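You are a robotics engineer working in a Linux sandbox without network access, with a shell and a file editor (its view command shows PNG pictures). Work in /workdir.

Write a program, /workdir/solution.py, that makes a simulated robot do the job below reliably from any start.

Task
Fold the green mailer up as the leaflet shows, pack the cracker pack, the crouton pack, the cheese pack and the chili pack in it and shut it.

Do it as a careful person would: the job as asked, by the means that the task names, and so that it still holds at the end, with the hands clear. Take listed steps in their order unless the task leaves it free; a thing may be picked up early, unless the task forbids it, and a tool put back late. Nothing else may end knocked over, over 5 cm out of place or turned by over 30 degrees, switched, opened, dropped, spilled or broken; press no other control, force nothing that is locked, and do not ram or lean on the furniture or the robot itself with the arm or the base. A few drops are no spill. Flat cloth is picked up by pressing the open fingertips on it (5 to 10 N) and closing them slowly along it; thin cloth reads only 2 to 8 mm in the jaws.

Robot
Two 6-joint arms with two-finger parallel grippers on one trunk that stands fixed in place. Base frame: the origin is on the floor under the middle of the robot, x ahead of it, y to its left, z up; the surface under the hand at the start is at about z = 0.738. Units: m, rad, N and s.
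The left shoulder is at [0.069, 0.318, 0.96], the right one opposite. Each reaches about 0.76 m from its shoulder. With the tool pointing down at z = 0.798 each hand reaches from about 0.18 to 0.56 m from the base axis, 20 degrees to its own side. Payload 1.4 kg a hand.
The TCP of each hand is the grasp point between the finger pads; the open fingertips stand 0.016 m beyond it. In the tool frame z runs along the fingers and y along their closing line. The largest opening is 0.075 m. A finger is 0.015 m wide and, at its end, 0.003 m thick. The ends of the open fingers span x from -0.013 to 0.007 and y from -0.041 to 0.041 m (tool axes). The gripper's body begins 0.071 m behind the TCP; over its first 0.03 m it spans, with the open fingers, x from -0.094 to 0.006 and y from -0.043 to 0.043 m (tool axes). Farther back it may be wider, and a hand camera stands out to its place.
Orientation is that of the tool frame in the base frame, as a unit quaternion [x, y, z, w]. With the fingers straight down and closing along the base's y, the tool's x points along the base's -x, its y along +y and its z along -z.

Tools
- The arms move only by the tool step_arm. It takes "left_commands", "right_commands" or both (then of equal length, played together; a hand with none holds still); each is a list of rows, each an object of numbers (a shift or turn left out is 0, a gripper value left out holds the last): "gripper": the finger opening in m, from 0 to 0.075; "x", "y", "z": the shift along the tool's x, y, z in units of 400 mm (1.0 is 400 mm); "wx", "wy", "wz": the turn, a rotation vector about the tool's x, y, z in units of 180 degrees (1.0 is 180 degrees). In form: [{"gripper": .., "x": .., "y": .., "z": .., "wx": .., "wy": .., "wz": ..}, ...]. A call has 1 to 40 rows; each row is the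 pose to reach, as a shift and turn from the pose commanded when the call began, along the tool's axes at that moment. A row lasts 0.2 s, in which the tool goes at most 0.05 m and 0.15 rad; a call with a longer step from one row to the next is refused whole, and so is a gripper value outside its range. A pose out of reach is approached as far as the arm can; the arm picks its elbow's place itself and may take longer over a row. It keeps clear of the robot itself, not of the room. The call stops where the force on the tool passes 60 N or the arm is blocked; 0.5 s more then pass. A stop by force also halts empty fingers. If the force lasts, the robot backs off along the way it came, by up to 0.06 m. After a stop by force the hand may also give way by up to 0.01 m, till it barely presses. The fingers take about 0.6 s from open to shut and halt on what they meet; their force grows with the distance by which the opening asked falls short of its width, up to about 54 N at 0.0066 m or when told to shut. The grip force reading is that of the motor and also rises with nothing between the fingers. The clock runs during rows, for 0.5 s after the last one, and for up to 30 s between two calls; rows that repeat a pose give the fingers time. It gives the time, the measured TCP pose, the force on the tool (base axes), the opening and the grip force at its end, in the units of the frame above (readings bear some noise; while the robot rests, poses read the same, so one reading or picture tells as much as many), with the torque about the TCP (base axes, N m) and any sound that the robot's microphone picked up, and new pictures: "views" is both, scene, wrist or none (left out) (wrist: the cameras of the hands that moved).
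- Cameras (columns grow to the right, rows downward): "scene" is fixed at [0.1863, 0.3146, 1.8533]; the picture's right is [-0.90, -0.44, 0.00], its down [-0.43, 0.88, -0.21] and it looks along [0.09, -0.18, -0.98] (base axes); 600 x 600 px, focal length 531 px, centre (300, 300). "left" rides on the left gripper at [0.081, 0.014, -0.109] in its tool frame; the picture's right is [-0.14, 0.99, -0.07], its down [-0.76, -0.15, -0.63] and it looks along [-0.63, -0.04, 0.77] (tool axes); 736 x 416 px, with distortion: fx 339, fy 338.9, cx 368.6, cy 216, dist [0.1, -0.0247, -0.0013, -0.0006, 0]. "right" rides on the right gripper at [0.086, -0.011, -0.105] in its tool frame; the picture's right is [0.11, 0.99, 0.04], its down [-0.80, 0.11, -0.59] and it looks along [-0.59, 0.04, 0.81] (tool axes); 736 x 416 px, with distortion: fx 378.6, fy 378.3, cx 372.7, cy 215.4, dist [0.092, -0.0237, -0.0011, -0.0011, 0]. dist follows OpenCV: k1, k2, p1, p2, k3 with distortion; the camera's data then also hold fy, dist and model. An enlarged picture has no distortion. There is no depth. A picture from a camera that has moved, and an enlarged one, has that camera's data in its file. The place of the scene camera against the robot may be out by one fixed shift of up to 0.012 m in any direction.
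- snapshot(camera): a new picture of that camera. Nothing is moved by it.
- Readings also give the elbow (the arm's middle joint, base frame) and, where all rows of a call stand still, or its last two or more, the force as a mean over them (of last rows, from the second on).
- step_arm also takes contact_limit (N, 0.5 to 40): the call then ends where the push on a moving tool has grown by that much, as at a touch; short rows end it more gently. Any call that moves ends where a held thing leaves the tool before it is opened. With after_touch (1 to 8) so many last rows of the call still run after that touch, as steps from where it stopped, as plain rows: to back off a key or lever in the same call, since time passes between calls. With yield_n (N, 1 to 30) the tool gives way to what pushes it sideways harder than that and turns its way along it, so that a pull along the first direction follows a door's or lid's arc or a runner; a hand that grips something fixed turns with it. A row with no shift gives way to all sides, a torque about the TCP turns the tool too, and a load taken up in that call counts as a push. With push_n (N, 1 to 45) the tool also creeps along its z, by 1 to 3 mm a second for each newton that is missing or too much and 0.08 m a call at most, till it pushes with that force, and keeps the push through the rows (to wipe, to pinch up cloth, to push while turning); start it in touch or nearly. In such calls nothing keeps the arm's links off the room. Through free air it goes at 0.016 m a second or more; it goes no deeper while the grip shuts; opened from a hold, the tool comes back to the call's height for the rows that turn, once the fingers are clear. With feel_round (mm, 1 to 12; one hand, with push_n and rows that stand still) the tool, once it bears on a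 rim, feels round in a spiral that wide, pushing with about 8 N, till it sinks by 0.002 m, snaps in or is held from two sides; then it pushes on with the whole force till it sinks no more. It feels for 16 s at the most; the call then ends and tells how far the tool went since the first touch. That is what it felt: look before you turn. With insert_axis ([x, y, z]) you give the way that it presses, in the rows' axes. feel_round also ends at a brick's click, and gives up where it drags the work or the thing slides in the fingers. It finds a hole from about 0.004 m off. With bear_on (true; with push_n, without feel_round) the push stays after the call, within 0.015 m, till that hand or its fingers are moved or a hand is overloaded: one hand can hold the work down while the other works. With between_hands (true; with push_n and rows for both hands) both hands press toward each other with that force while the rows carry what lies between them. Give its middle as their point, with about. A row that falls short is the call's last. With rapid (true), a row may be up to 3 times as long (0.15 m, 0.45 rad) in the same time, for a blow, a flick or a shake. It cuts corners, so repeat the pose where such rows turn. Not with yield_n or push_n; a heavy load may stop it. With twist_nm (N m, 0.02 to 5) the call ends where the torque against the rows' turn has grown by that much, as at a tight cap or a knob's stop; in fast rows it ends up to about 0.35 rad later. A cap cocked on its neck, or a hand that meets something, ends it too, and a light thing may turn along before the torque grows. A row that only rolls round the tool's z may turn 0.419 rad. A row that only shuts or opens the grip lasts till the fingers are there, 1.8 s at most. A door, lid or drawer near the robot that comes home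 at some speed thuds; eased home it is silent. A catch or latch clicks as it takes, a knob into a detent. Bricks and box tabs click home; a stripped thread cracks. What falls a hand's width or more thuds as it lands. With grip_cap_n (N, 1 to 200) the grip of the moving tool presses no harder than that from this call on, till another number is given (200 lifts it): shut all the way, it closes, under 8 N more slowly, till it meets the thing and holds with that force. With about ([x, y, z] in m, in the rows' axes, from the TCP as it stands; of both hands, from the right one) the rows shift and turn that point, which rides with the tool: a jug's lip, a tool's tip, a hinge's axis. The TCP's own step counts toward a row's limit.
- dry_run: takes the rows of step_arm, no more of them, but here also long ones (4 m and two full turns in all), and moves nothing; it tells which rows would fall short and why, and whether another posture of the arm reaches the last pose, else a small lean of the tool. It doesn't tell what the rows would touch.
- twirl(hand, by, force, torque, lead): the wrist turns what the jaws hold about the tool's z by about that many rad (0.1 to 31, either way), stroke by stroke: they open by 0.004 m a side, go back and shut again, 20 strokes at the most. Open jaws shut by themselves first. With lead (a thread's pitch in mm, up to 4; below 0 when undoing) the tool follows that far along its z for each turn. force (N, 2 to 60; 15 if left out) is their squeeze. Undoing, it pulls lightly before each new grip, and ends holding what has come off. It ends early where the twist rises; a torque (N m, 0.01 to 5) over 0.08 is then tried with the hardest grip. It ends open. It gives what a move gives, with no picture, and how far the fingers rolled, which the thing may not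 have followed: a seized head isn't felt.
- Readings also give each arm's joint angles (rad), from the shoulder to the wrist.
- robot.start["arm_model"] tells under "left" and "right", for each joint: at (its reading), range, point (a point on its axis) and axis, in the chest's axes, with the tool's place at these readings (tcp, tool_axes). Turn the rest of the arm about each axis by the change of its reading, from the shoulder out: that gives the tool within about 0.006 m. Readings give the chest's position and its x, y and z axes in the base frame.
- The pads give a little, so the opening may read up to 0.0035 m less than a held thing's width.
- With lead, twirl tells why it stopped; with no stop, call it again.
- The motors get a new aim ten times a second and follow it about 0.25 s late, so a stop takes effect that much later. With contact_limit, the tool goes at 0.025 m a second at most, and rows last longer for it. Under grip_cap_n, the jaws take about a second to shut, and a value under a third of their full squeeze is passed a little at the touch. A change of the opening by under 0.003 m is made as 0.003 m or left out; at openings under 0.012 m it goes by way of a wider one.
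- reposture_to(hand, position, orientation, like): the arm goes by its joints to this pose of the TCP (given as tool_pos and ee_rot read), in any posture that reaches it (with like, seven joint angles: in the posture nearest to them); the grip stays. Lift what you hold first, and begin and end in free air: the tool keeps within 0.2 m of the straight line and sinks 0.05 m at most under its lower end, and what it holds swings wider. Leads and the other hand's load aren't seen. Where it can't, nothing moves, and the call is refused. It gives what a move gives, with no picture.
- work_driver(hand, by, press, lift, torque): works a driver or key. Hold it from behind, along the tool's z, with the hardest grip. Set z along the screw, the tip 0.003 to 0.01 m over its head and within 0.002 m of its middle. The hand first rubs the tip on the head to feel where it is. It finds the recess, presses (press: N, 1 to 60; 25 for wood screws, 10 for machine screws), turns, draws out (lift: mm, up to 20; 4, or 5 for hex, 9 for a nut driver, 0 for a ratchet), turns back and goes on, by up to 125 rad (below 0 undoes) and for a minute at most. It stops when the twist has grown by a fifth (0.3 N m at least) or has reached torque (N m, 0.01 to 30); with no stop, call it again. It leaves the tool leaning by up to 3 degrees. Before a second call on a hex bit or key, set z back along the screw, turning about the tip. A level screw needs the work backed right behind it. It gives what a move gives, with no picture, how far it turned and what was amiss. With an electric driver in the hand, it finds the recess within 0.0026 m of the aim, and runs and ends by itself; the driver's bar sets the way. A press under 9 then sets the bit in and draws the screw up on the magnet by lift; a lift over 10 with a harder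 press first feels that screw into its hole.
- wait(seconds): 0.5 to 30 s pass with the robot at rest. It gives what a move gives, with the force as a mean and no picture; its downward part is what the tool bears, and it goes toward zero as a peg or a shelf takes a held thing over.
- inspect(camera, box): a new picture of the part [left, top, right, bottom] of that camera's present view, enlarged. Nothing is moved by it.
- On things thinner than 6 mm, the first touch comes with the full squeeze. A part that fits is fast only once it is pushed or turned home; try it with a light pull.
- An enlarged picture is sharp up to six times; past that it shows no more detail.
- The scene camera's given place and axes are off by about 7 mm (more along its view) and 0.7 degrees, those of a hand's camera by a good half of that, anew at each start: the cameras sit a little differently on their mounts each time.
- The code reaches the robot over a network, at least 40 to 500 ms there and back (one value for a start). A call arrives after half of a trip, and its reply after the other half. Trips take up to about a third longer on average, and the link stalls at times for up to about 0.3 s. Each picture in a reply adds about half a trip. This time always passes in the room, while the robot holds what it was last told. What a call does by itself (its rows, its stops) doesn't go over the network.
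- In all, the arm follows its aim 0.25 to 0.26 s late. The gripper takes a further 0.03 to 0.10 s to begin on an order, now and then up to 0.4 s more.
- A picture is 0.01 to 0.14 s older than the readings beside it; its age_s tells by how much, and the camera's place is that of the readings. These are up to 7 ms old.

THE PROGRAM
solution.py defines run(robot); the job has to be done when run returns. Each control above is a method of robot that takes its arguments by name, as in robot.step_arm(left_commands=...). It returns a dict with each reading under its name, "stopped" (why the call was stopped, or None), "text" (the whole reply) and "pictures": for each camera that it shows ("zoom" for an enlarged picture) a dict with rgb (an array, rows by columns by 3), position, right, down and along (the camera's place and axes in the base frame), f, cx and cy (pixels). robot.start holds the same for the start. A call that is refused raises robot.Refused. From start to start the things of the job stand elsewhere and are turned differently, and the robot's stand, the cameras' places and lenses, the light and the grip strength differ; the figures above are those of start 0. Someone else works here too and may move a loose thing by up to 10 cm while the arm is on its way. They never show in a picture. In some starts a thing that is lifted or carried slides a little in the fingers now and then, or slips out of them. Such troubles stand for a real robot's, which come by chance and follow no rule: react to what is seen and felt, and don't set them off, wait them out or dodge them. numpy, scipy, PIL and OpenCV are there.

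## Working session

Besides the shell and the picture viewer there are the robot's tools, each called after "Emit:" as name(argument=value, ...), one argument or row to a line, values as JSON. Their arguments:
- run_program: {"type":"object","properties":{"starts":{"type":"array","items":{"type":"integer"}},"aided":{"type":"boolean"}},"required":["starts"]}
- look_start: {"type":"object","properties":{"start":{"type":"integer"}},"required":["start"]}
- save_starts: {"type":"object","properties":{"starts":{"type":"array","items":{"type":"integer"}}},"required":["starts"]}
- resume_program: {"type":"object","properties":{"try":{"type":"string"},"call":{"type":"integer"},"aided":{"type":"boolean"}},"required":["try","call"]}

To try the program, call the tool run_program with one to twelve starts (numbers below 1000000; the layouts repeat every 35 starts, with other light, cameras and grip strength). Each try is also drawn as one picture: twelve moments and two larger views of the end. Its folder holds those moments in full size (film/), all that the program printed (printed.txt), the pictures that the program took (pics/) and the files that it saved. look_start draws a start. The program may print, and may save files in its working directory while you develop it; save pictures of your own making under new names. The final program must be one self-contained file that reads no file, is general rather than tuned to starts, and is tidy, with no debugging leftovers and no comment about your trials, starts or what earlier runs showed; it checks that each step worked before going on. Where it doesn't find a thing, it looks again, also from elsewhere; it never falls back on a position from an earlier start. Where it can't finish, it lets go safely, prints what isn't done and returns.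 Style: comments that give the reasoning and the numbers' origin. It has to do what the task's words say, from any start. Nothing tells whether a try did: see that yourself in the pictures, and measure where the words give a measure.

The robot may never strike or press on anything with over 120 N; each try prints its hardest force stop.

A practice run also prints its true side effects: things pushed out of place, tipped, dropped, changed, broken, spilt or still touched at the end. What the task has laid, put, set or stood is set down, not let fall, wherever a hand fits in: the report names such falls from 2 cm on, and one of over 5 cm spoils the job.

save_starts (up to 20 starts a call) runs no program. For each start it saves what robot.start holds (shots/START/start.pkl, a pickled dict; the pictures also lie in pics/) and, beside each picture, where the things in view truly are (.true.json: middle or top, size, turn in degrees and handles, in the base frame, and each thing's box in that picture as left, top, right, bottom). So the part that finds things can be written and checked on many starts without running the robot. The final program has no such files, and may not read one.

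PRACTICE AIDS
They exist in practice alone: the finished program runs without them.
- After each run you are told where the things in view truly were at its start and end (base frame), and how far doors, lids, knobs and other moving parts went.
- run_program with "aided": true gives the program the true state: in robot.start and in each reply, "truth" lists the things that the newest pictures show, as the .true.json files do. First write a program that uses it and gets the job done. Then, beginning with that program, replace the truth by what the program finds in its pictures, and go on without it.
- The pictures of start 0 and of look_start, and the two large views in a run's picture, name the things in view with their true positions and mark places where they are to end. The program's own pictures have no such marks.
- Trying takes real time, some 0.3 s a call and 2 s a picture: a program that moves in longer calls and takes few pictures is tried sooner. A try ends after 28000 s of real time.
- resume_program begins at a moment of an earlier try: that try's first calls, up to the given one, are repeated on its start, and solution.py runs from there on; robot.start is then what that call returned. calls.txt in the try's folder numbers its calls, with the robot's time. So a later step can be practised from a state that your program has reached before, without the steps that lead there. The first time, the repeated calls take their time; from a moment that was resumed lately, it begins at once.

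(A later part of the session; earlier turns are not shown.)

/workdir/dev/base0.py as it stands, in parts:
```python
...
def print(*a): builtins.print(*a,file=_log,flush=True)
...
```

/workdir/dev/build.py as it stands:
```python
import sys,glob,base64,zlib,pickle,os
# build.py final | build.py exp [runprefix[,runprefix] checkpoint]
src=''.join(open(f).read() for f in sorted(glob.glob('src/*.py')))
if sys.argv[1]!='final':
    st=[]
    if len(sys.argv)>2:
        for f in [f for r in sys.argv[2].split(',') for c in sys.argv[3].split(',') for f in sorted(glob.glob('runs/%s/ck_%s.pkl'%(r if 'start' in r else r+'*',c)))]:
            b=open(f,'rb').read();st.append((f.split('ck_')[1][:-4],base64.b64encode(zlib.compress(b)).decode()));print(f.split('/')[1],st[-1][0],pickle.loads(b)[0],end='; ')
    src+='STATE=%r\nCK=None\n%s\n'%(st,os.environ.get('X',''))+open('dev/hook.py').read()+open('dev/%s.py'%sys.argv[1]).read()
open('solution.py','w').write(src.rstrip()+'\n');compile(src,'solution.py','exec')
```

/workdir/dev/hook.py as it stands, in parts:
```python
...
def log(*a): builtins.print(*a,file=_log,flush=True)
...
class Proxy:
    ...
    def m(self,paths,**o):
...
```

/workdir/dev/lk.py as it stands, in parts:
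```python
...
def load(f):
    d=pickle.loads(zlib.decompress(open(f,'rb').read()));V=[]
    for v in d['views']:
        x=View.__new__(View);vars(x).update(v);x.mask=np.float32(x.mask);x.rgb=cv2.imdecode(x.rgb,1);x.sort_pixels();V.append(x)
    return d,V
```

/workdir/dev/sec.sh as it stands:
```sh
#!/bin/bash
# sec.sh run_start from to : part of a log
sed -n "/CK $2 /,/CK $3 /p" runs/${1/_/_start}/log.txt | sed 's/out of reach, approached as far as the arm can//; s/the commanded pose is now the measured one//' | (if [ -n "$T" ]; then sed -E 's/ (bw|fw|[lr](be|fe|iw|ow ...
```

```bash
cd /workdir && ls runs/090_start86 | head -20 | tr '\n' ' '; sed -n '569,574p' runs/090_start86/calls.txt | cut -c1-300; grep -E "pick:37" -B1 runs/090_start86/log.txt | grep clasp | awk '{print $1,$(NF-9),$(NF-8),$(NF-7)}' | head -0;  grep -E "pick:37" -B1 runs/090_start86/log.txt | grep -oE "#[0-9]+ clasp.* w[0-9]+" | sed -E 's/clasp.* w/w/' | tr '\n' ' '; ls runs/090_start86/pics | tail -12 | tr '\n' ' '; python3 - <<'E'
import json,glob
for n in ('chili pack','cheese pack','crouton pack','cracker pack'):
    S=set()
    for f in glob.glob('shots/*/pics/*.true.json')+glob.glob('shots/*/*.true.json'):
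        t=json.load(open(f)); t=t.get('things',t) if isinstance(t,dict) else t
        for x in t:
            if x['name']==n: S.add(tuple(round(1000*v) for v in x['size']))
    print(n,sorted(S))
E
```

```text
calls.txt ck_beL.pkl ck_beR.pkl ck_feL.pkl ck_feR.pkl ck_fw.pkl ck_laid.pkl ck_lsL.pkl ck_lsR.pkl ck_lw.pkl ck_survey.pkl ck_tray.pkl film film.png lk_162.pkz lk_172.pkz lk_184.pkz lk_195.pkz lk_205.pkz lk_215.pkz 569 1039.6 s step_arm
570 1041.1 s step_arm
571 1042.6 s step_arm
572 1044.0 s step_arm
573 1045.5 s step_arm
574 1047.2 s step_arm
#573 w49 #606 w49 #636 w48 #666 w49 #696 w49 #726 w49 #757 w49 #787 w49 #817 w48 #847 w49 #880 w48 #910 w49 #940 w49 #970 w49 #1003 w49 #1036 w49 817_left.json 817_left.png 848_left.json 848_left.png 879_left.json 879_left.png 909_left.json 909_left.png 943_left.json 943_left.png 973_left.json 973_left.png chili pack [(51, 35, 17), (52, 36, 15), (52, 36, 17), (53, 37, 15), (54, 37, 16), (54, 37, 17), (55, 38, 16), (56, 38, 15), (56, 39, 15), (57, 39, 16), (57, 40, 15), (57, 40, 16), (58, 40, 17), (59, 41, 16), (59, 41, 17)]
cheese pack [(56, 39, 16), (57, 40, 16), (59, 41, 16), (59, 41, 17), (60, 42, 17), (60, 42, 18), (61, 43, 16), (61, 43, 17), (62, 43, 17), (62, 43, 18), (62, 44, 16), (63, 44, 18), (64, 45, 16), (64, 45, 17), (64, 45, 18), (65, 45, 17)]
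crouton pack [(70, 45, 17), (71, 45, 18), (72, 46, 18), (73, 47, 17), (73, 47, 18), (74, 47, 17), (74, 47, 18), (75, 48, 17), (75, 48, 18), (75, 48, 19), (76, 48, 17), (77, 49, 19), (78, 50, 17), (78, 50, 18), (78, 50, 19), (79, 51, 19)]
cracker pack [(70, 45, 17), (71, 45, 18), (72, 46, 18), (73, 47, 17), (73, 47, 18), (74, 47, 17), (74, 47, 18), (75, 48, 17), (75, 48, 18), (75, 48, 19), (76, 48, 17), (77, 49, 19), (78, 50, 17), (78, 50, 18), (78, 50, 19), (79, 51, 19)]
```

```bash
cd /workdir && cat > tmp/t25.py <<'E'
import glob,re,sys
for f in sorted(sum((glob.glob('runs/%s_*/log.txt'%r) for r in sys.argv[1:]),[])):
    out=[];cur=[]
    for l in open(f):
        if ' clasp:' in l: cur.append(int(re.search(r' w(\d+)',l)[1]))
        elif l.startswith(' #') and cur and 'move:' not in l and 'restore' not in l:
            out.append('%d>%d%s'%(cur[0]-10,cur[-1],'' if 'carry' in l else '!'));cur=[]
    print(f[5:-8],' '.join(out[:14]))
E
python3 tmp/t25.py 087 088 090
```

```text
087_start36 50>50 47>43 47>46 61>64 53>48
087_start38 41>42 34>36 49>47 50>47 50>47 61>60 53>51
087_start41 38>36 49>55 49>48 52>49 52>49 61>60 53>53
087_start43 47>41! 47>47 35>35 47>46 50>46 41>41 59>60 50>50
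087_start44 47>44 41>39 46>44 47>46 46>42 38>39 55>56 58>54
087_start47 41>38 43>37! 44>43 50>49 53>48 50>49 61>62 57>53
087_start48 47>45 47>46 49>45 40>38 47>45 50>47 59>54 65>64
087_start49 46>45 46>44 41>46 41>41 47>44 53>45 57>55 58>63 58>58
087_start51 44>44 47>45 47>45 56>55 62>62
087_start52 56>53 41>43 47>50 49>49 50>50 52>50 53>53 59>62
087_start53 47>47 56>57 46>47 41>39 41>39 47>47 47>47 59>58 56>57
087_start54 40>43 40>40 50>49 47>49 50>49 59>61 59>58
088_start42 38>38 46>45 44>44 47>45 65>70 56>56
088_start46 44>44 50>48 49>47 47>46 59>59 62>63
088_start50 44>45 49>47 49>47 47>47 35>36 53>52 62>64
088_start70 35>34 48>45
088_start72 41>39 50>44! 48>56 52>48 43>42
088_start73 41>35! 41>42 37>35 47>47 48>47 47>50 47>47 53>50 60>60
088_start75 44>44 50>50 50>49 50>47 49>49 56>57 58>57 65>64
088_start80 55>55 47>46 47>46 47>46 49>46 61>62 56>55
088_start82 40>39 43>44 52>50 53>49 50>50 61>62 58>56
088_start83 44>45 50>48 50>47 41>38 50>48 49>47 59>57 65>64
088_start87 38>37 50>50 44>44
090_start70 35>34 47>45
090_start71 47>46 37>35 47>45 47>46 50>50 62>64
090_start72 41>39 50>47 41>42 47>48 49>48 60>60 59>56
090_start74 44>44 41>37 50>48 50>48 55>53 61>63
090_start75 47>44 50>49 50>50 50>49 50>50 56>57 56>57 62>64
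090_start76 37>37 53>50 50>49 50>49 56>60 53>53
090_start77 38>38 46>45 47>41! 47>46 48>45 47>45 62>63 56>57
090_start84 44>44 47>44 41>41 47>44 44>44 56>55 56>58
090_start86 41>42 47>44 46>44 55>49! 55>49! 56>48! 56>49! 54>49! 56>49! 54>49! 56>49! 54>48! 56>49! 56>48!
090_start87 38>37 41>44 52>49 49>50 50>48 50>50 54>53 61>62
090_start88 47>46 56>57 43>39 47>45 47>47 59>57 55>57
```

```bash
cd /workdir && ls runs/090_start86/pics | grep png | tr '\n' ' ' | sed 's/.png//g' | cut -c1-1500; T=1 K='llw|rlw|l|tf' W=100 bash dev/sec.sh 090_86 tray END | awk '/#4[5-9][0-9]/' | grep -v set_down | head -24
```

```text
000_left 000_right 000_scene 004_scene 007_left 010_left 012_left 016_left 018_left 021_left 023_left 026_left 030_right 032_right 035_right 037_right 040_right 042_right 045_right 047_right 052_left 053_right 055_left 056_right 059_left 060_right 062_left 063_right 064_scene 066_left 070_left 074_right 078_right 083_right 1004_left 1034_left 1068_left 114_left 115_right 129_left 130_right 142_left 143_right 153_left 154_right 158_left 160_left 162_left 164_left 166_left 169_left 172_right 174_right 177_right 179_right 181_right 183_right 193_left 202_left 204_left 215_left 217_left 229_right 238_right 240_right 249_right 251_right 262_right 264_right 273_left 292_left 293_right 299_left 310_left 324_left 333_left 339_left 340_right 351_right 360_right 365_left 366_right 372_right 390_left 391_right 398_left 414_left 415_right 418_left 419_right 467_left 484_right 502_left 503_right 506_left 534_left 535_right 551_left 552_right 554_right 576_left 577_right 594_left 595_right 597_left 629_left 663_left 694_left 724_left 755_left 786_left 817_left 848_left 879_left 909_left 943_left 973_left 
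CK tray #454 t=875 est(395.9 -4.7 -88.8) d(-3.9 12.7 0.1 1.8) tilt0 
 #455 approach:11 l tip[-590 -17 80] off[2 -1 2] w75 F[-0.4 0.1 -0.3] d(-13 -4 2)
 #457 pick:25 l tip[-625 21 34] off[-2 1 4] w75 F[-0.4 0.4 -1.9] d(-13 -4 2)
 #461 pick:27 l tip[-620 22 8] off[3 1 1] w75 F[-0. -0.3 0.3] d(-13 -4 2)
 #462 clasp:8 l tip[-619 21 5] off[3 1 -1] w57 F[0.4 -0.5 1.7] d(-13 -4 2)
 #463 clasp:8 l tip[-619 21 6] off[3 1 -1] w50 F[0.3 -0.5 1.6] d(-13 -4 2)
 #464 clasp:8 l tip[-619 21 6] off[3 1 -1] w56 F[0.3 -0.5 1.6] d(-13 -4 2)
 #465 clasp:8 l tip[-620 21 6] off[3 1 0] w50 F[0.2 -0.4 1.2] d(-13 -4 2)
 #466 clasp:8 l tip[-620 21 6] off[3 1 0] w55 F[0.3 -0.4 1.2] d(-13 -4 2)
 #467 clasp:8 l tip[-619 21 6] off[3 1 0] w48 F[0.2 -0.4 1.1] d(-13 -4 2)
 #468 clasp:8 l tip[-620 21 6] off[3 1 0] w54 F[0.2 -0.4 1.2] d(-13 -4 2)
 #469 clasp:8 l tip[-619 21 6] off[3 1 0] w48 F[0.2 -0.4 1.1] d(-13 -4 2)
 #470 clasp:8 l tip[-619 21 6] off[3 1 0] w53 F[0.2 -0.4 1.1] d(-13 -4 2)
 #471 clasp:8 l tip[-619 21 6] off[3 1 0] w47 F[0.2 -0.4 1.1] d(-13 -4 2)
 #472 clasp:8 l tip[-619 21 6] off[3 1 0] w52 F[0.2 -0.4 1.1] d(-13 -4 2)
 #473 clasp:8 l tip[-619 21 6] off[3 1 0] w46 F[0.2 -0.4 1.1] d(-13 -4 2)
 #474 clasp:8 l tip[-619 21 6] off[3 1 0] w51 F[0.2 -0.4 1.1] d(-13 -4 2)
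 #475 clasp:8 l tip[-619 21 6] off[3 1 0] w44 F[0.2 -0.4 1.1] d(-13 -4 2)
 #476 clasp:8 l tip[-619 21 6] off[3 1 0] w50 F[0.1 -0.4 1. ] d(-13 -4 2)
 #477 clasp:8 l tip[-619 21 6] off[3 1 0] w45 F[0.1 -0.4 1. ] d(-13 -4 2)
 #478 clasp:8 l tip[-619 21 6] off[3 1 0] w49 F[0.1 -0.4 1. ] d(-13 -4 2)
 #479 clasp:8 l tip[-619 21 6] off[3 1 0] w44 F[0.1 -0.4 0.9] d(-13 -4 2)
 #480 carry:3 l tip[-617 19 15] off[6 -1 -6] w44 F[0.3 -0.6 2.7] d(-13 -4 2)
 #481 carry:3 l tip[-211 1 88] off[-1 1 0] w44 F[0.4 0.6 -1.1] d(-13 -4 2)
```

```bash
cd /workdir && python3 - <<'E'
import cv2,numpy as np
d='runs/090_start86/pics/'
ims=[cv2.resize(cv2.imread(d+n+'.png')[60:330,200:560],None,fx=1.3,fy=1.3) for n in('070_left','597_left','629_left')]
cv2.imwrite('tmp/m.png',np.hstack(ims))
E
```

```text
(no output)
```

View /workdir/tmp/m.png

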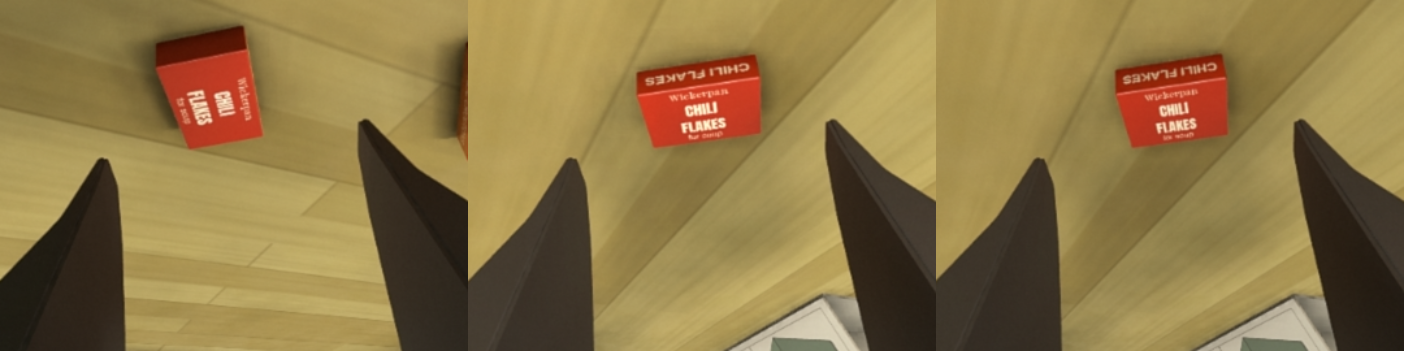

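Emit:
save_starts(
  starts=[86],
)

```text
shots/86: start.pkl, pics/000_scene.true.json, pics/000_right.true.json, pics/000_left.true.json
```

```bash
cd /workdir; python3 - <<'E'
import json
t=json.load(open('shots/86/pics/000_scene.true.json')); t=t.get('things',t) if isinstance(t,dict) else t
print([(x['name'],x['size']) for x in t if 'pack' in x['name']])
E
cat dev/e80.py; ls -d runs/07[89]* runs/08[01]*; head -c 2500 runs/080_start*/log.txt | head -40 | cut -c1-260
```

```text
[('cracker pack', [0.071, 0.045, 0.018]), ('crouton pack', [0.071, 0.045, 0.018]), ('cheese pack', [0.062, 0.043, 0.017]), ('chili pack', [0.055, 0.038, 0.016])]
def main(job):
    job.survey()
    dice=np.random.default_rng(1)
    from collections import Counter
    for pack in job.packs:
        side=job.nearer_arm(pack);arm=job.arms[side];s=arm.name
        for _ in range(3): job.approach(pack,side,ANY_HOLD)
        G=job.grasps(pack,side,[(20,pack['length']<67)]) or job.grasps(pack,side,ANY_HOLD)
        if not G: job.withdraw();continue
        g=max(G,key=lambda aim: np.trace(aim.axes.T @ arm.aim.axes))
        job.rig.go(side,g.shifted(30*UP,swing=True),g.shifted(24*UP));job.rig.settle(side);job.rig.go(side,replace(g,pace=10),g)
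        n,t=min(((n,t) for n,t in PX.T.items() if n.endswith('pack')),key=lambda p:np.linalg.norm(np.array(p[1]['centre'])*1000-pack.at(0,0,8)))
        end=abs(g.axes[:,1]@pack.axes[:,0])>.7;span=1000*t['size'][0 if end else 1]
        log(n,s,'end' if end else 'side','true',span,'est %.1f'%pack['length' if end else 'width'])
        def J(w):
            r=PX.step_arm(**{s+'_commands':[dict(gripper=min(w,75)/1000)]*3},grip_cap_n=2);return 1000*r[s+'_width'],r[s+'_grasp_force']
        EO,EC,R=Counter(),Counter(),[]
        for trial in range(14):
            free=span+dice.uniform(2,3)
            for _ in range(30):
                ask=round(free)-1+(9 if free<66 else 6);W,_=J(ask);EO[round(2*(W-ask))/2]+=1
                L=W-3*((W-free+1.4)//3)
                w,F=J(L+.5)
                if F<.5: EC[round(2*(w-L))/2]+=1
                free=min(free,L)
                if F>1.5 or w<span-7: break
            R.append('%.1f@%.1f'%(F,span-w))
            if w<span-5.5: break
        log('  ',*R);log('  open',sorted(EO.items()),'close',sorted(EC.items()))
        job.rig.go(side,g,g,g,g.shifted(60*UP));job.withdraw()
runs/078_start9
runs/079_start11
runs/079_start16
runs/079_start7
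runs/079_start9
runs/080_start11
runs/080_start9
runs/081_start11
==> runs/080_start11/log.txt <==
chili pack left end true 59.0 est 60.3
   4.5@2.6 1.7@0.2 2.5@1.6 3.0@1.4 2.2@1.4 1.7@1.4 2.6@1.9 2.0@1.4 2.1@1.4 1.9@1.4 1.9@1.4 1.6@1.2 2.5@1.4 2.0@1.4
  open [(-1.0, 1), (-0.5, 25), (0.0, 31), (0.5, 17)] close [(-1.0, 7), (-0.5, 1), (0.0, 36), (0.5, 1)]
cracker pack left side true 48.0 est 50.5
   2.6@-0.2 4.0@1.0 1.6@-0.2 1.6@0.5 0.1@-3.8 1.7@0.5 1.8@0.0 2.9@0.5 2.7@0.0 2.7@-0.2 3.2@0.5 2.8@-0.2 2.5@0.2 2.9@0.5
  open [(-1.0, 1), (-0.5, 33), (0.0, 43), (0.5, 16)] close [(-1.0, 18), (0.0, 57), (0.5, 2)]
cheese pack right end true 64.0 est 64.3
   > 463 stopped in row 3 (right hand): the held thing left the tool; the commanded pose is now the measured one
   > 491 stopped in row 3 (right hand): the held thing left the tool; the commanded pose is now the measured one
   > 533 stopped in row 3 (right hand): the held thing left the tool; the commanded pose is now the measured one
   7.7@1.4 6.6@1.1 2.8@0.9 3.3@0.9 3.7@0.9 1.7@0.6 3.2@0.9 3.5@0.9 4.3@0.9 2.2@0.6 2.7@0.9 3.2@0.9 3.6@0.9 1.6@0.6
  open [(-2.0, 1), (-0.5, 7), (0.0, 35), (0.5, 19)] close [(-1.0, 5), (0.0, 33)]
crouton pack right side true 48.0 est 48.7
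   > 660 stopped in row 3 (right hand): the held thing left the tool; the commanded pose is now the measured one
   1.7@0.5 3.1@1.4 2.6@1.4 3.2@1.7 2.6@1.2 2.5@1.2 2.1@1.2 1.9@0.7 2.9@1.4 2.5@1.2 1.9@1.2 1.9@0.7 3.3@1.7 2.2@1.2
  open [(-2.0, 1), (-0.5, 55), (0.0, 35), (0.5, 18)] close [(-1.0, 13), (-0.5, 1), (0.0, 56), (0.5, 5)]
real 887 cpu 14

==> runs/080_start9/log.txt <==
cheese pack left end true 56.0 est 53.1
   0.1@8.1
  open [(-1.0, 1), (-0.5, 3), (0.0, 7), (0.5, 1)] close [(-0.5, 2), (0.0, 10)]
cracker pack left side true 46.0 est 48.0
   1.7@0.2 1.6@0.2 2.4@0.2 1.8@0.4 2.1@0.6 3.8@1.0 3.8@1.0 1.6@0.2 3.2@0.8 3.5@0.8 2.7@0.6 2.4@0.6 2.3@0.4 2.7@0.6
  open [(-0.5, 29), (0.0, 26), (0.5, 12)] close [(-1.0, 1), (0.0, 44), (0.5, 2)]
crouton pack right side true 46.0 est 47.9
   > 369 stopped in row 3 (right hand): the held thing left the tool; the commanded pose is now the measured one
   3.0@1.2 4.3@1.9 2.5@1.2 1.6@0.6 1.6@-0.2 1.6@0.6 1.8@0.8 1.9@1.0 3.8@1.5 0.2@-2.1 1.7@0.4 1.8@0.6 2.3@1.2 1.6@0.6
  open [(-0.5, 55), (0.0, 52), (0.5, 22), (1.0, 1)] close [(-1.0, 28), (0.0, 74), (0.5, 2)]
chili pack right side true 41.0 est 42.3
   0.0@7.7
  open [(-1.0, 1), (0.0, 11)] close [(-1.0, 4), (0.0, 8)]
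real 626 cpu 15
```

```bash
cd /workdir && sed -n 12,40p dev/e79.py | cut -c1-220; head -12 runs/079_start7/log.txt | cut -c1-240; echo; head -14 runs/078_start9/log.txt | cut -c1-240
```

```text
        end=abs(g.axes[:,1]@pack.axes[:,0])>.7;span=1000*t['size'][0 if end else 1]
        log(n,s,'end' if end else 'side','true',span,'est %.1f'%pack['length' if end else 'width'])
        ok=True
        for cap,N in((2,24),(3,12),(4,12),(6,8),(7.9,8)):
            R=[]
            for _ in range(N):
                PX.step_arm(**{s+'_commands':[dict(gripper=dice.uniform(72,75)/1000)]*2})
                r=PX.step_arm(**{s+'_commands':[dict(gripper=0)]},grip_cap_n=cap);f0=r[s+'_grasp_force'];r=PX.wait(seconds=1.5)
                w=1000*r[s+'_width'];R.append((r[s+'_grasp_force'],span-w,f0))
                if w<span-5.5: ok=False;break
            F=sorted(R[:len(R)-(not ok)])
            log('  cap',cap,len(R),*['%.1f@%.1f'%x[:2] for x in F[:1]+F[len(F)//2:][:1]+F[-2:]],'' if ok else 'CRUSH %.1f'%f0)
            if not ok: break
        job.rig.go(side,g,g,g,g.shifted(60*UP));job.withdraw()
cracker pack left side true 46.0 est 47.9
   > 88 heard: crack
  cap 2 22 1.3@4.1 4.0@5.0 6.4@5.4 6.5@5.4 CRUSH 4.5
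cheese pack left end true 63.0 est 62.0
  cap 2 24 1.0@0.6 5.4@0.9 6.7@0.9 6.9@0.9 
  cap 3 12 1.6@0.6 5.5@0.9 6.9@0.9 7.0@0.9 
  cap 4 12 4.9@0.9 6.6@0.9 6.8@0.9 7.4@0.9 
  cap 6 8 5.9@0.9 6.9@0.9 9.3@1.2 9.8@1.2 
  cap 7.9 8 6.6@0.9 9.5@1.2 10.6@1.2 10.9@1.2 
chili pack right end true 56.0 est 56.6
  cap 2 24 1.4@0.3 3.6@1.0 5.9@1.9 6.2@1.9 
  cap 3 12 2.5@-0.6 4.9@0.3 6.4@1.0 7.2@2.2 

4 0 46:45.0/0.2 45:44.1/0.1 44:42.9/0.0 43:43.1/0.2 42:42.2/0.0 41:41.2/0.0 40:39.5/2.3 > 39.5/2.1 t163
4 0 46:44.8/0.1 45:44.8/0.0 44:44.3/0.1 43:43.3/0.2 42:42.4/0.0 41:40.5/0.8 40:38.6/5.5 > 38.6/5.3 t178
4 0 46:44.8/0.0 45:44.8/0.2 44:43.9/0.1 43:42.0/0.0 42:42.0/0.0 41:41.0/0.1 40:39.9/0.0 39:39.0/0.1 38:38.0/0.1 37:37.0/0.1 36:35.9/0.1 35:35.3/0.6 34:33.4/12.9 > 32.9/12.3 t202
4 0 46:45.0/0.0 45:44.1/0.1 44:44.1/0.1 43:42.0/0.1 42:42.0/0.1 41:41.0/0.0 40:40.1/0.0 39:39.0/0.0 38:38.2/0.0 37:36.1/0.0 36:35.2/0.8 35:34.6/2.0 34:34.4/3.5 > 34.4/3.7 t226
4 0 46:45.0/0.1 45:45.0/0.0 44:44.1/0.1 43:43.1/0.1 42:42.2/0.0 41:41.0/0.1 40:40.1/0.0 39:39.1/0.0 38:38.2/0.1 37:37.2/0.2 36:35.3/0.7 35:34.8/0.0 34:34.0/0.1 33:33.1/0.1 32:31.9/0.1 31:31.4/0.1
4 1 46:44.8/0.1 45:44.8/0.0 44:42.9/0.1 43:42.9/0.1 42:42.0/0.1 41:41.0/0.0 40:40.1/0.0 39:39.1/0.0 38:38.2/0.1 37:37.2/0.1 36:36.3/0.1 35:35.2/0.1 34:34.2/0.1 33:33.3/0.0 32:32.3/0.2 31:31.4/0.1
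4 1 46:45.0/0.1 45:44.1/0.1 44:42.9/0.1 43:42.9/0.1 42:42.0/0.1 41:40.1/0.0 40:40.1/0.1 39:39.0/0.0 38:38.0/0.0 37:37.0/0.1 36:35.9/0.1 35:35.0/0.1 34:34.0/0.0 33:33.1/0.1 32:31.2/0.1 31:31.2/0.0
4 1 46:45.0/0.1 45:45.2/0.0 44:44.3/0.1 43:43.5/0.1 42:41.4/0.0 41:40.5/0.1 40:39.5/0.1 39:39.5/0.0 38:38.6/0.1 37:36.5/0.1 36:36.5/0.1 35:34.6/0.1 34:32.5/0.2 33:31.5/0.1 32:31.5/0.1 31:30.6/0.0
4 1 46:45.0/0.0 45:44.1/0.0 44:44.3/0.0 43:43.3/0.0 42:42.4/0.2 41:41.4/0.1 40:39.7/0.1 39:38.8/0.0 38:37.8/0.1 37:35.7/0.0 36:35.9/0.1 35:35.0/0.1 34:34.0/0.1 33:31.9/0.0 32:31.9/0.1 31:31.0/0.0
4 1 46:45.0/0.0 45:45.0/0.0 44:44.1/0.0 43:42.2/0.0 42:42.2/0.1 41:41.0/0.1 40:40.5/0.1 39:39.7/0.1 38:37.6/0.1 37:36.7/0.0 36:35.7/0.0 35:34.8/0.0 34:33.6/0.0 33:32.7/0.1 32:31.7/0.0 31:31.0/0.0
200 0 46:46.0/0.1 45:44.6/0.1 44:43.5/0.0 43:42.6/0.2 42:41.6/0.0 41:40.7/0.0 40:39.5/0.0 39:38.6/0.1 38:37.6/0.1 37:36.7/0.2 36:35.5/0.1 35:34.6/0.0 34:33.6/0.2 33:32.7/0.1 32:31.5/0.0 31:31.0/0.0
200 0 46:46.5/0.0 45:44.6/0.0 44:43.9/0.0 43:42.6/0.0 42:41.6/0.1 41:40.7/0.0 40:39.9/0.0 39:39.5/0.0 38:37.6/0.0 37:36.7/0.2 36:35.7/0.1 35:35.0/0.0 34:34.4/0.1 33:32.9/0.0 32:31.5/0.1 31:30.6/0.0
200 0 46:46.0/0.0 45:45.0/0.0 44:43.5/0.1 43:42.8/0.1 42:41.6/0.0 41:40.7/0.1 40:40.1/0.1 39:39.0/0.0 38:37.6/0.1 37:36.7/0.0 36:35.7/0.1 35:35.3/0.1 34:34.4/0.0 33:33.4/0.1 32:31.7/0.1 31:30.8/0.1
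200 0 46:46.2/0.1 45:45.2/0.1 44:43.5/0.1 43:42.9/0.1 42:42.0/0.1 41:41.0/0.1 40:40.3/0.1 39:39.3/0.0 38:38.4/0.0 37:37.4/0.0 36:35.7/0.0 35:35.3/0.2 34:34.4/0.0 33:33.4/0.2 32:31.9/0.2 31:31.2/0.0
```

```bash
cd /workdir && grep -l "crack" runs/08[6-9]_*/log.txt runs/090_*/log.txt; grep -h "heard" runs/08[7-9]_*/log.txt runs/090_*/log.txt | sed -E 's/.*heard/heard/' | sort | uniq -c; cat > dev/e82.py <<'E'
def main(job):
    from collections import Counter
    dice=np.random.default_rng(1)
    def J(w,cap,n=3):
        r=PX.step_arm(**{s+'_commands':[dict(gripper=min(w,75)/1000)]*n for s in('left','right')},grip_cap_n=cap);return np.array([[1000*r[s+'_width'],r[s+'_grasp_force']] for s in('left','right')]).T
    for cap,back,n in((2,5.5,3),(2,3.6,3),(2,2.5,3),(9,3.6,3),(200,3.6,3),(200,5.5,3),(1,5.5,3),(2,5.5,1)):
        E=[];Fs=[]
        for size in np.arange(58,46,-.3):
            J(size+back,cap,n);w,F=J(size,cap,n);E.append(w-size);Fs.append(F)
        E=np.array(E)
        log(cap,back,n,'Fmax',np.max(Fs),[sorted((float(a),b) for a,b in Counter(np.round(e*4)/4).items()) for e in E.T])
        D=np.minimum.accumulate(E+np.arange(58,46,-.3)[:,None]);log('    jumps',np.sort(-np.diff(D,axis=0).ravel())[::-1][:8].round(2).tolist())
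E
python3 dev/build.py e82
```

```text
     62 heard: click, click
      1 heard: thud
```

Emit:
run_program(
  starts=[86,11],
  aided=true,
)

```text
start 86: the program ran to its end; ended at 870 s after 640 calls; force stops 0; side effects: none; picture: runs/092_start86/film.png
truly, at the start (base frame, m): green mailer middle [0.312, 0.136, 0.74], turned -101.0 degrees; cracker pack middle [0.366, -0.297, 0.747], turned -48.0 degrees; green mailer inside top [0.316, 0.136, 0.741], turned -101.0 degrees; crouton pack middle [0.381, 0.626, 0.747], turned 43.0 degrees; cheese pack middle [0.371, -0.161, 0.747], turned -171.0 degrees; chili pack middle [0.429, 0.488, 0.746], turned 34.0 degrees; green mailer right outer wall middle [0.286, 0.004, 0.74], turned to 0.0 degrees (shut 90.0, open 0.0); green mailer right wall top middle [0.279, -0.03, 0.74], turned to 0.0 degrees (shut 90.0, open 0.0); green mailer right inner wall middle [0.272, -0.064, 0.74], turned to 0.0 degrees (shut 90.0, open 0.0); green mailer right front ear middle [0.195, 0.028, 0.74], turned to -0.0 degrees (shut 90.0, open 0.0); green mailer right back ear middle [0.379, -0.008, 0.74], turned to 0.0 degrees (shut 90.0, open 0.0); green mailer front wall middle [0.218, 0.155, 0.74], turned to 0.0 degrees (shut 90.0, open 0.0); green mailer left front ear middle [0.244, 0.281, 0.74], turned to -0.0 degrees (shut 90.0, open 0.0); green mailer back wall middle [0.406, 0.118, 0.74], turned to -0.0 degrees (shut 90.0, open 0.0); green mailer left outer wall middle [0.338, 0.269, 0.74], turned to 0.0 degrees (shut 90.0, open 0.0); green mailer left wall top middle [0.345, 0.303, 0.74], turned to 0.0 degrees (shut 90.0, open 0.0)
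truly, at the end (base frame, m): green mailer middle [0.312, 0.136, 0.74], turned -101.0 degrees; cracker pack middle [0.366, -0.297, 0.747], turned -48.0 degrees; green mailer inside top [0.316, 0.136, 0.741], turned -101.0 degrees; crouton pack middle [0.381, 0.626, 0.747], turned 43.0 degrees; cheese pack middle [0.371, -0.161, 0.747], turned -171.0 degrees; chili pack middle [0.429, 0.488, 0.746], turned 34.0 degrees; green mailer right outer wall middle [0.286, 0.004, 0.74], turned to 0.0 degrees (shut 90.0, open 0.0); green mailer right wall top middle [0.279, -0.03, 0.74], turned to 0.0 degrees (shut 90.0, open 0.0); green mailer right inner wall middle [0.272, -0.064, 0.74], turned to 0.0 degrees (shut 90.0, open 0.0); green mailer right front ear middle [0.195, 0.028, 0.74], turned to -0.0 degrees (shut 90.0, open 0.0); green mailer right back ear middle [0.379, -0.008, 0.74], turned to 0.0 degrees (shut 90.0, open 0.0); green mailer front wall middle [0.218, 0.155, 0.74], turned to 0.0 degrees (shut 90.0, open 0.0); green mailer left front ear middle [0.244, 0.281, 0.74], turned to -0.0 degrees (shut 90.0, open 0.0); green mailer back wall middle [0.406, 0.118, 0.74], turned to -0.0 degrees (shut 90.0, open 0.0); green mailer left outer wall middle [0.338, 0.269, 0.74], turned to 0.0 degrees (shut 90.0, open 0.0); green mailer left wall top middle [0.345, 0.303, 0.74], turned to 0.0 degrees (shut 90.0, open 0.0)
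truly, parts that move: green mailer right outer wall turns from 90 (shut) to 0 (open) degrees: 0 at the start, 0 to 0 on the way, 0 at the end; green mailer right wall top turns from 90 (shut) to 0 (open) degrees: 0 at the start, 0 to 0 on the way, 0 at the end; green mailer right inner wall turns from 90 (shut) to 0 (open) degrees: 0 at the start, 0 to 0 on the way, 0 at the end; green mailer right front ear turns from 90 (shut) to 0 (open) degrees: -0 at the start, -0 to -0 on the way, -0 at the end; green mailer right back ear turns from 90 (shut) to 0 (open) degrees: 0 at the start, 0 to 0 on the way, 0 at the end; green mailer front wall turns from 90 (shut) to 0 (open) degrees: 0 at the start, 0 to 0 on the way, 0 at the end; green mailer left front ear turns from 90 (shut) to 0 (open) degrees: -0 at the start, -0 to -0 on the way, -0 at the end; green mailer back wall turns from 90 (shut) to 0 (open) degrees: -0 at the start, -0 to -0 on the way, -0 at the end

start 11: the program ran to its end; ended at 807 s after 640 calls; force stops 0; side effects: none; picture: runs/092_start11/film.png
truly, at the start (base frame, m): green mailer middle [0.366, 0.016, 0.745], turned -122.0 degrees; cracker pack middle [0.679, 0.123, 0.752], turned 146.0 degrees; green mailer inside top [0.369, 0.014, 0.747], turned -122.0 degrees; crouton pack middle [0.444, -0.319, 0.752], turned -148.0 degrees; cheese pack middle [0.315, -0.267, 0.753], turned 27.0 degrees; chili pack middle [0.549, 0.426, 0.752], turned 119.0 degrees; green mailer right outer wall middle [0.295, -0.099, 0.745], turned to 0.0 degrees (shut 90.0, open 0.0); green mailer left front ear middle [0.353, 0.175, 0.745], turned to -0.0 degrees (shut 90.0, open 0.0); green mailer right wall top middle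 [0.277, -0.129, 0.745], turned to 0.0 degrees (shut 90.0, open 0.0); green mailer right back ear middle [0.379, -0.143, 0.745], turned to 0.0 degrees (shut 90.0, open 0.0); green mailer right inner wall middle [0.259, -0.158, 0.745], turned to 0.0 degrees (shut 90.0, open 0.0); green mailer left outer wall middle [0.437, 0.131, 0.745], turned to 0.0 degrees (shut 90.0, open 0.0); green mailer left wall top middle [0.455, 0.161, 0.745], turned to 0.0 degrees (shut 90.0, open 0.0); green mailer right front ear middle [0.218, -0.044, 0.745], turned to -0.0 degrees (shut 90.0, open 0.0); green mailer left inner wall middle [0.473, 0.19, 0.745], turned to 0.0 degrees (shut 90.0, open 0.0); green mailer front wall middle [0.285, 0.066, 0.745], turned to 0.0 degrees (shut 90.0, open 0.0)
truly, at the end (base frame, m): green mailer middle [0.366, 0.016, 0.745], turned -122.0 degrees; cracker pack middle [0.679, 0.123, 0.752], turned 146.0 degrees; green mailer inside top [0.369, 0.014, 0.747], turned -122.0 degrees; crouton pack middle [0.444, -0.319, 0.752], turned -148.0 degrees; cheese pack middle [0.315, -0.267, 0.753], turned 27.0 degrees; chili pack middle [0.549, 0.426, 0.752], turned 119.0 degrees; green mailer right outer wall middle [0.295, -0.099, 0.745], turned to 0.0 degrees (shut 90.0, open 0.0); green mailer left front ear middle [0.353, 0.175, 0.745], turned to -0.0 degrees (shut 90.0, open 0.0); green mailer right wall top middle [0.277, -0.129, 0.745], turned to 0.0 degrees (shut 90.0, open 0.0); green mailer right back ear middle [0.379, -0.143, 0.745], turned to 0.0 degrees (shut 90.0, open 0.0); green mailer right inner wall middle [0.259, -0.158, 0.745], turned to 0.0 degrees (shut 90.0, open 0.0); green mailer left outer wall middle [0.437, 0.131, 0.745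], turned to 0.0 degrees (shut 90.0, open 0.0); green mailer left wall top middle [0.455, 0.161, 0.745], turned to 0.0 degrees (shut 90.0, open 0.0); green mailer right front ear middle [0.218, -0.044, 0.745], turned to -0.0 degrees (shut 90.0, open 0.0); green mailer left inner wall middle [0.473, 0.19, 0.745], turned to 0.0 degrees (shut 90.0, open 0.0); green mailer front wall middle [0.285, 0.066, 0.745], turned to 0.0 degrees (shut 90.0, open 0.0)
truly, parts that move: green mailer right outer wall turns from 90 (shut) to 0 (open) degrees: 0 at the start, 0 to 0 on the way, 0 at the end; green mailer left front ear turns from 90 (shut) to 0 (open) degrees: -0 at the start, -0 to -0 on the way, -0 at the end; green mailer right wall top turns from 90 (shut) to 0 (open) degrees: 0 at the start, 0 to 0 on the way, 0 at the end; green mailer right back ear turns from 90 (shut) to 0 (open) degrees: 0 at the start, 0 to 0 on the way, 0 at the end; green mailer right inner wall turns from 90 (shut) to 0 (open) degrees: 0 at the start, 0 to 0 on the way, 0 at the end; green mailer left outer wall turns from 90 (shut) to 0 (open) degrees: 0 at the start, 0 to 0 on the way, 0 at the end; green mailer left wall top turns from 90 (shut) to 0 (open) degrees: 0 at the start, 0 to 0 on the way, 0 at the end; green mailer right front ear turns from 90 (shut) to 0 (open) degrees: -0 at the start, -0 to -0 on the way, -0 at the end
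```

```bash
cd /workdir && cat runs/092_*/log.txt | sed 's/, /,/g; s/),(/ /g; s/\.0,/,/g' | cut -c1-200; grep -B2 -A2 thud runs/08[7-9]_*/log.txt runs/090_*/log.txt | cut -c1-170
```

```text
2 5.5 3 Fmax 0.2 [[(-2,4 -1.75,3 -1.5,3 -1.25,3 -1,5 -0.75,6 -0.5,8 -0.25,4 -0,4)],[(-2,3 -1.75,1 -1.5,2 -1.25,2 -1,5 -0.75,5 -0.5,9 -0.25,6 -0,7)]]
    jumps [2.2,1.9,1.6,1.2,1.2,1.2,1,1.0]
2 3.6 3 Fmax 0.2 [[(-2.25,2 -2,8 -1.75,2 -1.5,2 -0.75,1 -0.5,2 -0.25,1 0,4 0.25,4 0.5,8 0.75,4 1,2)],[(-2.25,1 -2,8 -1.75,2 -1,1 -0.75,1 -0.25,2 0,4 0.25,5 0.5,11 0.75,4 1,1)]]
    jumps [3.1,3.1,2,1.9,1.2,1.2,1,1.0]
2 2.5 3 Fmax 2.6 [[(-2.25,1 -2,1 -1.75,4 -1.5,1 -1,2 -0.75,1 -0.5,8 -0.25,5 -0,5 0.25,5 0.5,5 0.75,2)],[(-2,1 -1.75,1 -1.5,1 -1,3 -0.75,3 -0.5,9 -0.25,7 -0,9 0.25,2 0.5,3 0.75,1)]]
    jumps [3.1,2.9,2.1,1.7,1.5,1.2,1,1.0]
9 3.6 3 Fmax 0.2 [[(-1,4 -0.75,1 -0.25,1 0,2 0.25,3 0.5,7 0.75,4 1,6 1.25,6 1.5,4 1.75,2)],[(-1.25,2 -1,4 -0.5,1 -0.25,2 0,2 0.25,4 0.5,5 1,6 1.25,6 1.5,6 1.75,2)]]
    jumps [3.2,3.1,2.9,2.8,2.2,2.2,2.2,1.9]
200 3.6 3 Fmax 0.2 [[(-0.5,4 -0.25,8 0,12 0.25,8 0.5,8)],[(-0.5,6 -0.25,10 -0,12 0.25,8 0.5,4)]]
    jumps [1.2,1.2,1.2,1.2,1,1,1,1.0]
200 5.5 3 Fmax 0.2 [[(-0.5,4 -0.25,8 0,12 0.25,8 0.5,8)],[(-0.5,6 -0.25,10 -0,12 0.25,8 0.5,4)]]
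    jumps [1.2,1.2,1.2,1.2,1,1,1,1.0]
1 5.5 3 Fmax 0.2 [[(-2,1 -1.75,3 -1.5,3 -1.25,3 -1,6 -0.75,5 -0.5,9 -0.25,6 -0,4)],[(-1.75,3 -1.5,5 -1.25,2 -1,6 -0.75,6 -0.5,7 -0.25,6 -0,5)]]
    jumps [2.2,1.2,1.2,1.2,1.2,1,1,1.0]
2 5.5 1 Fmax 0.2 [[(-2,3 -1.75,3 -1.5,5 -1.25,3 -1,4 -0.75,4 -0.5,8 -0.25,7 -0,3)],[(-1.75,3 -1.5,4 -1.25,1 -1,6 -0.75,4 -0.5,7 -0.25,10 -0,4 0.25,1)]]
    jumps [1.7,1.2,1.2,1.2,1.2,1,1,1.0]
real 515 cpu 1 MB 102
2 5.5 3 Fmax 0.2 [[(-2,3 -1.75,3 -1.5,1 -1.25,2 -1,7 -0.75,6 -0.5,8 -0.25,6 -0,4)],[(-2,6 -1.5,4 -1.25,5 -1,8 -0.75,4 -0.5,7 -0.25,5 -0,1)]]
    jumps [2.2,2.2,2.1,1.9,1.4,1.1,1.1,1.1]
2 3.6 3 Fmax 0.3 [[(-2.25,4 -2,5 -1,2 -0.75,2 -0.5,6 -0.25,4 -0,5 0.25,3 0.5,7 0.75,2)],[(-2.25,2 -2,4 -1.75,1 -0.75,1 -0.5,3 -0.25,2 -0,7 0.25,7 0.5,9 0.75,3 1,1)]]
    jumps [3,2.2,2.2,1.9,1.9,1.6,1.1,1.1]
2 2.5 3 Fmax 2.9 [[(-2,2 -1.75,2 -1.5,3 -1,5 -0.75,3 -0.5,6 -0.25,3 -0,7 0.25,5 0.5,4)],[(-2,3 -1.75,3 -1.25,2 -1,2 -0.75,1 -0.5,6 -0.25,2 -0,6 0.25,5 0.5,7 0.75,2 1,1)]]
    jumps [2.7,2.5,2.1,1.9,1.9,1.6,1.6,1.3]
9 3.6 3 Fmax 0.2 [[(-1.25,2 -1,1 -0.5,3 -0.25,3 0,6 0.25,4 0.5,7 0.75,4 1,4 1.25,2 1.5,3 1.75,1)],[(-1.25,1 -1,2 -0.75,3 -0.5,2 -0.25,1 -0,4 0.25,4 0.5,5 0.75,5 1,6 1.25,3 1.5,3 1.75,1)]]
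    jumps [3,3,2.9,2.9,2.2,2.1,1.4,1.1]
200 3.6 3 Fmax 0.2 [[(-0.5,8 -0.25,9 0,12 0.25,7 0.5,4)],[(-0.5,8 -0.25,8 0,12 0.25,8 0.5,4)]]
    jumps [1.1,1.1,1.1,1.1,1.1,1.1,1.1,1.1]
200 5.5 3 Fmax 0.2 [[(-0.5,8 -0.25,9 0,12 0.25,7 0.5,4)],[(-0.5,8 -0.25,8 0,12 0.25,8 0.5,4)]]
    jumps [1.1,1.1,1.1,1.1,1.1,1.1,1.1,1.1]
1 5.5 3 Fmax 0.2 [[(-2,3 -1.75,3 -1.25,3 -1,7 -0.75,7 -0.5,8 -0.25,6 -0,3)],[(-2.25,1 -2,1 -1.75,2 -1.5,4 -1.25,4 -1,7 -0.75,4 -0.5,9 -0.25,3 0,4 0.25,1)]]
    jumps [1.9,1.1,1.1,1.1,1.1,1.1,1.1,1.1]
2 5.5 1 Fmax 0.2 [[(-2,2 -1.75,1 -1.5,2 -1.25,1 -1,4 -0.75,6 -0.5,7 -0.25,8 0,9)],[(-2,1 -1.75,3 -1.5,5 -1.25,2 -1,5 -0.75,7 -0.5,9 -0.25,3 -0,5)]]
    jumps [1.9,1.9,1.9,1.1,1.1,1.1,1.1,1.1]
real 547 cpu 1 MB 102
runs/088_start87/log.txt- #103 set_down:6 l tip[154 463 7] off[2 0 2] w37 F[0. 0.1 -0.6] d(3 6 0) 
runs/088_start87/log.txt- #104 set_down:6 l tip[156 464 7] off[4 0 6] w37 F[0.2 0.2 -1.6] d(3 6 0) 
runs/088_start87/log.txt:   > 105 heard: thud
runs/088_start87/log.txt- #105 set_down:9 l tip[156 463 6] off[3 0 2] w75 F[-0.2 0.1 -0.5] d(3 6 0) 
runs/088_start87/log.txt- #106 set_down:11 l tip[150 462 31] off[-2 -1 -5] w75 F[-0.7 -0.3 2.5] d(3 6 0) 
```

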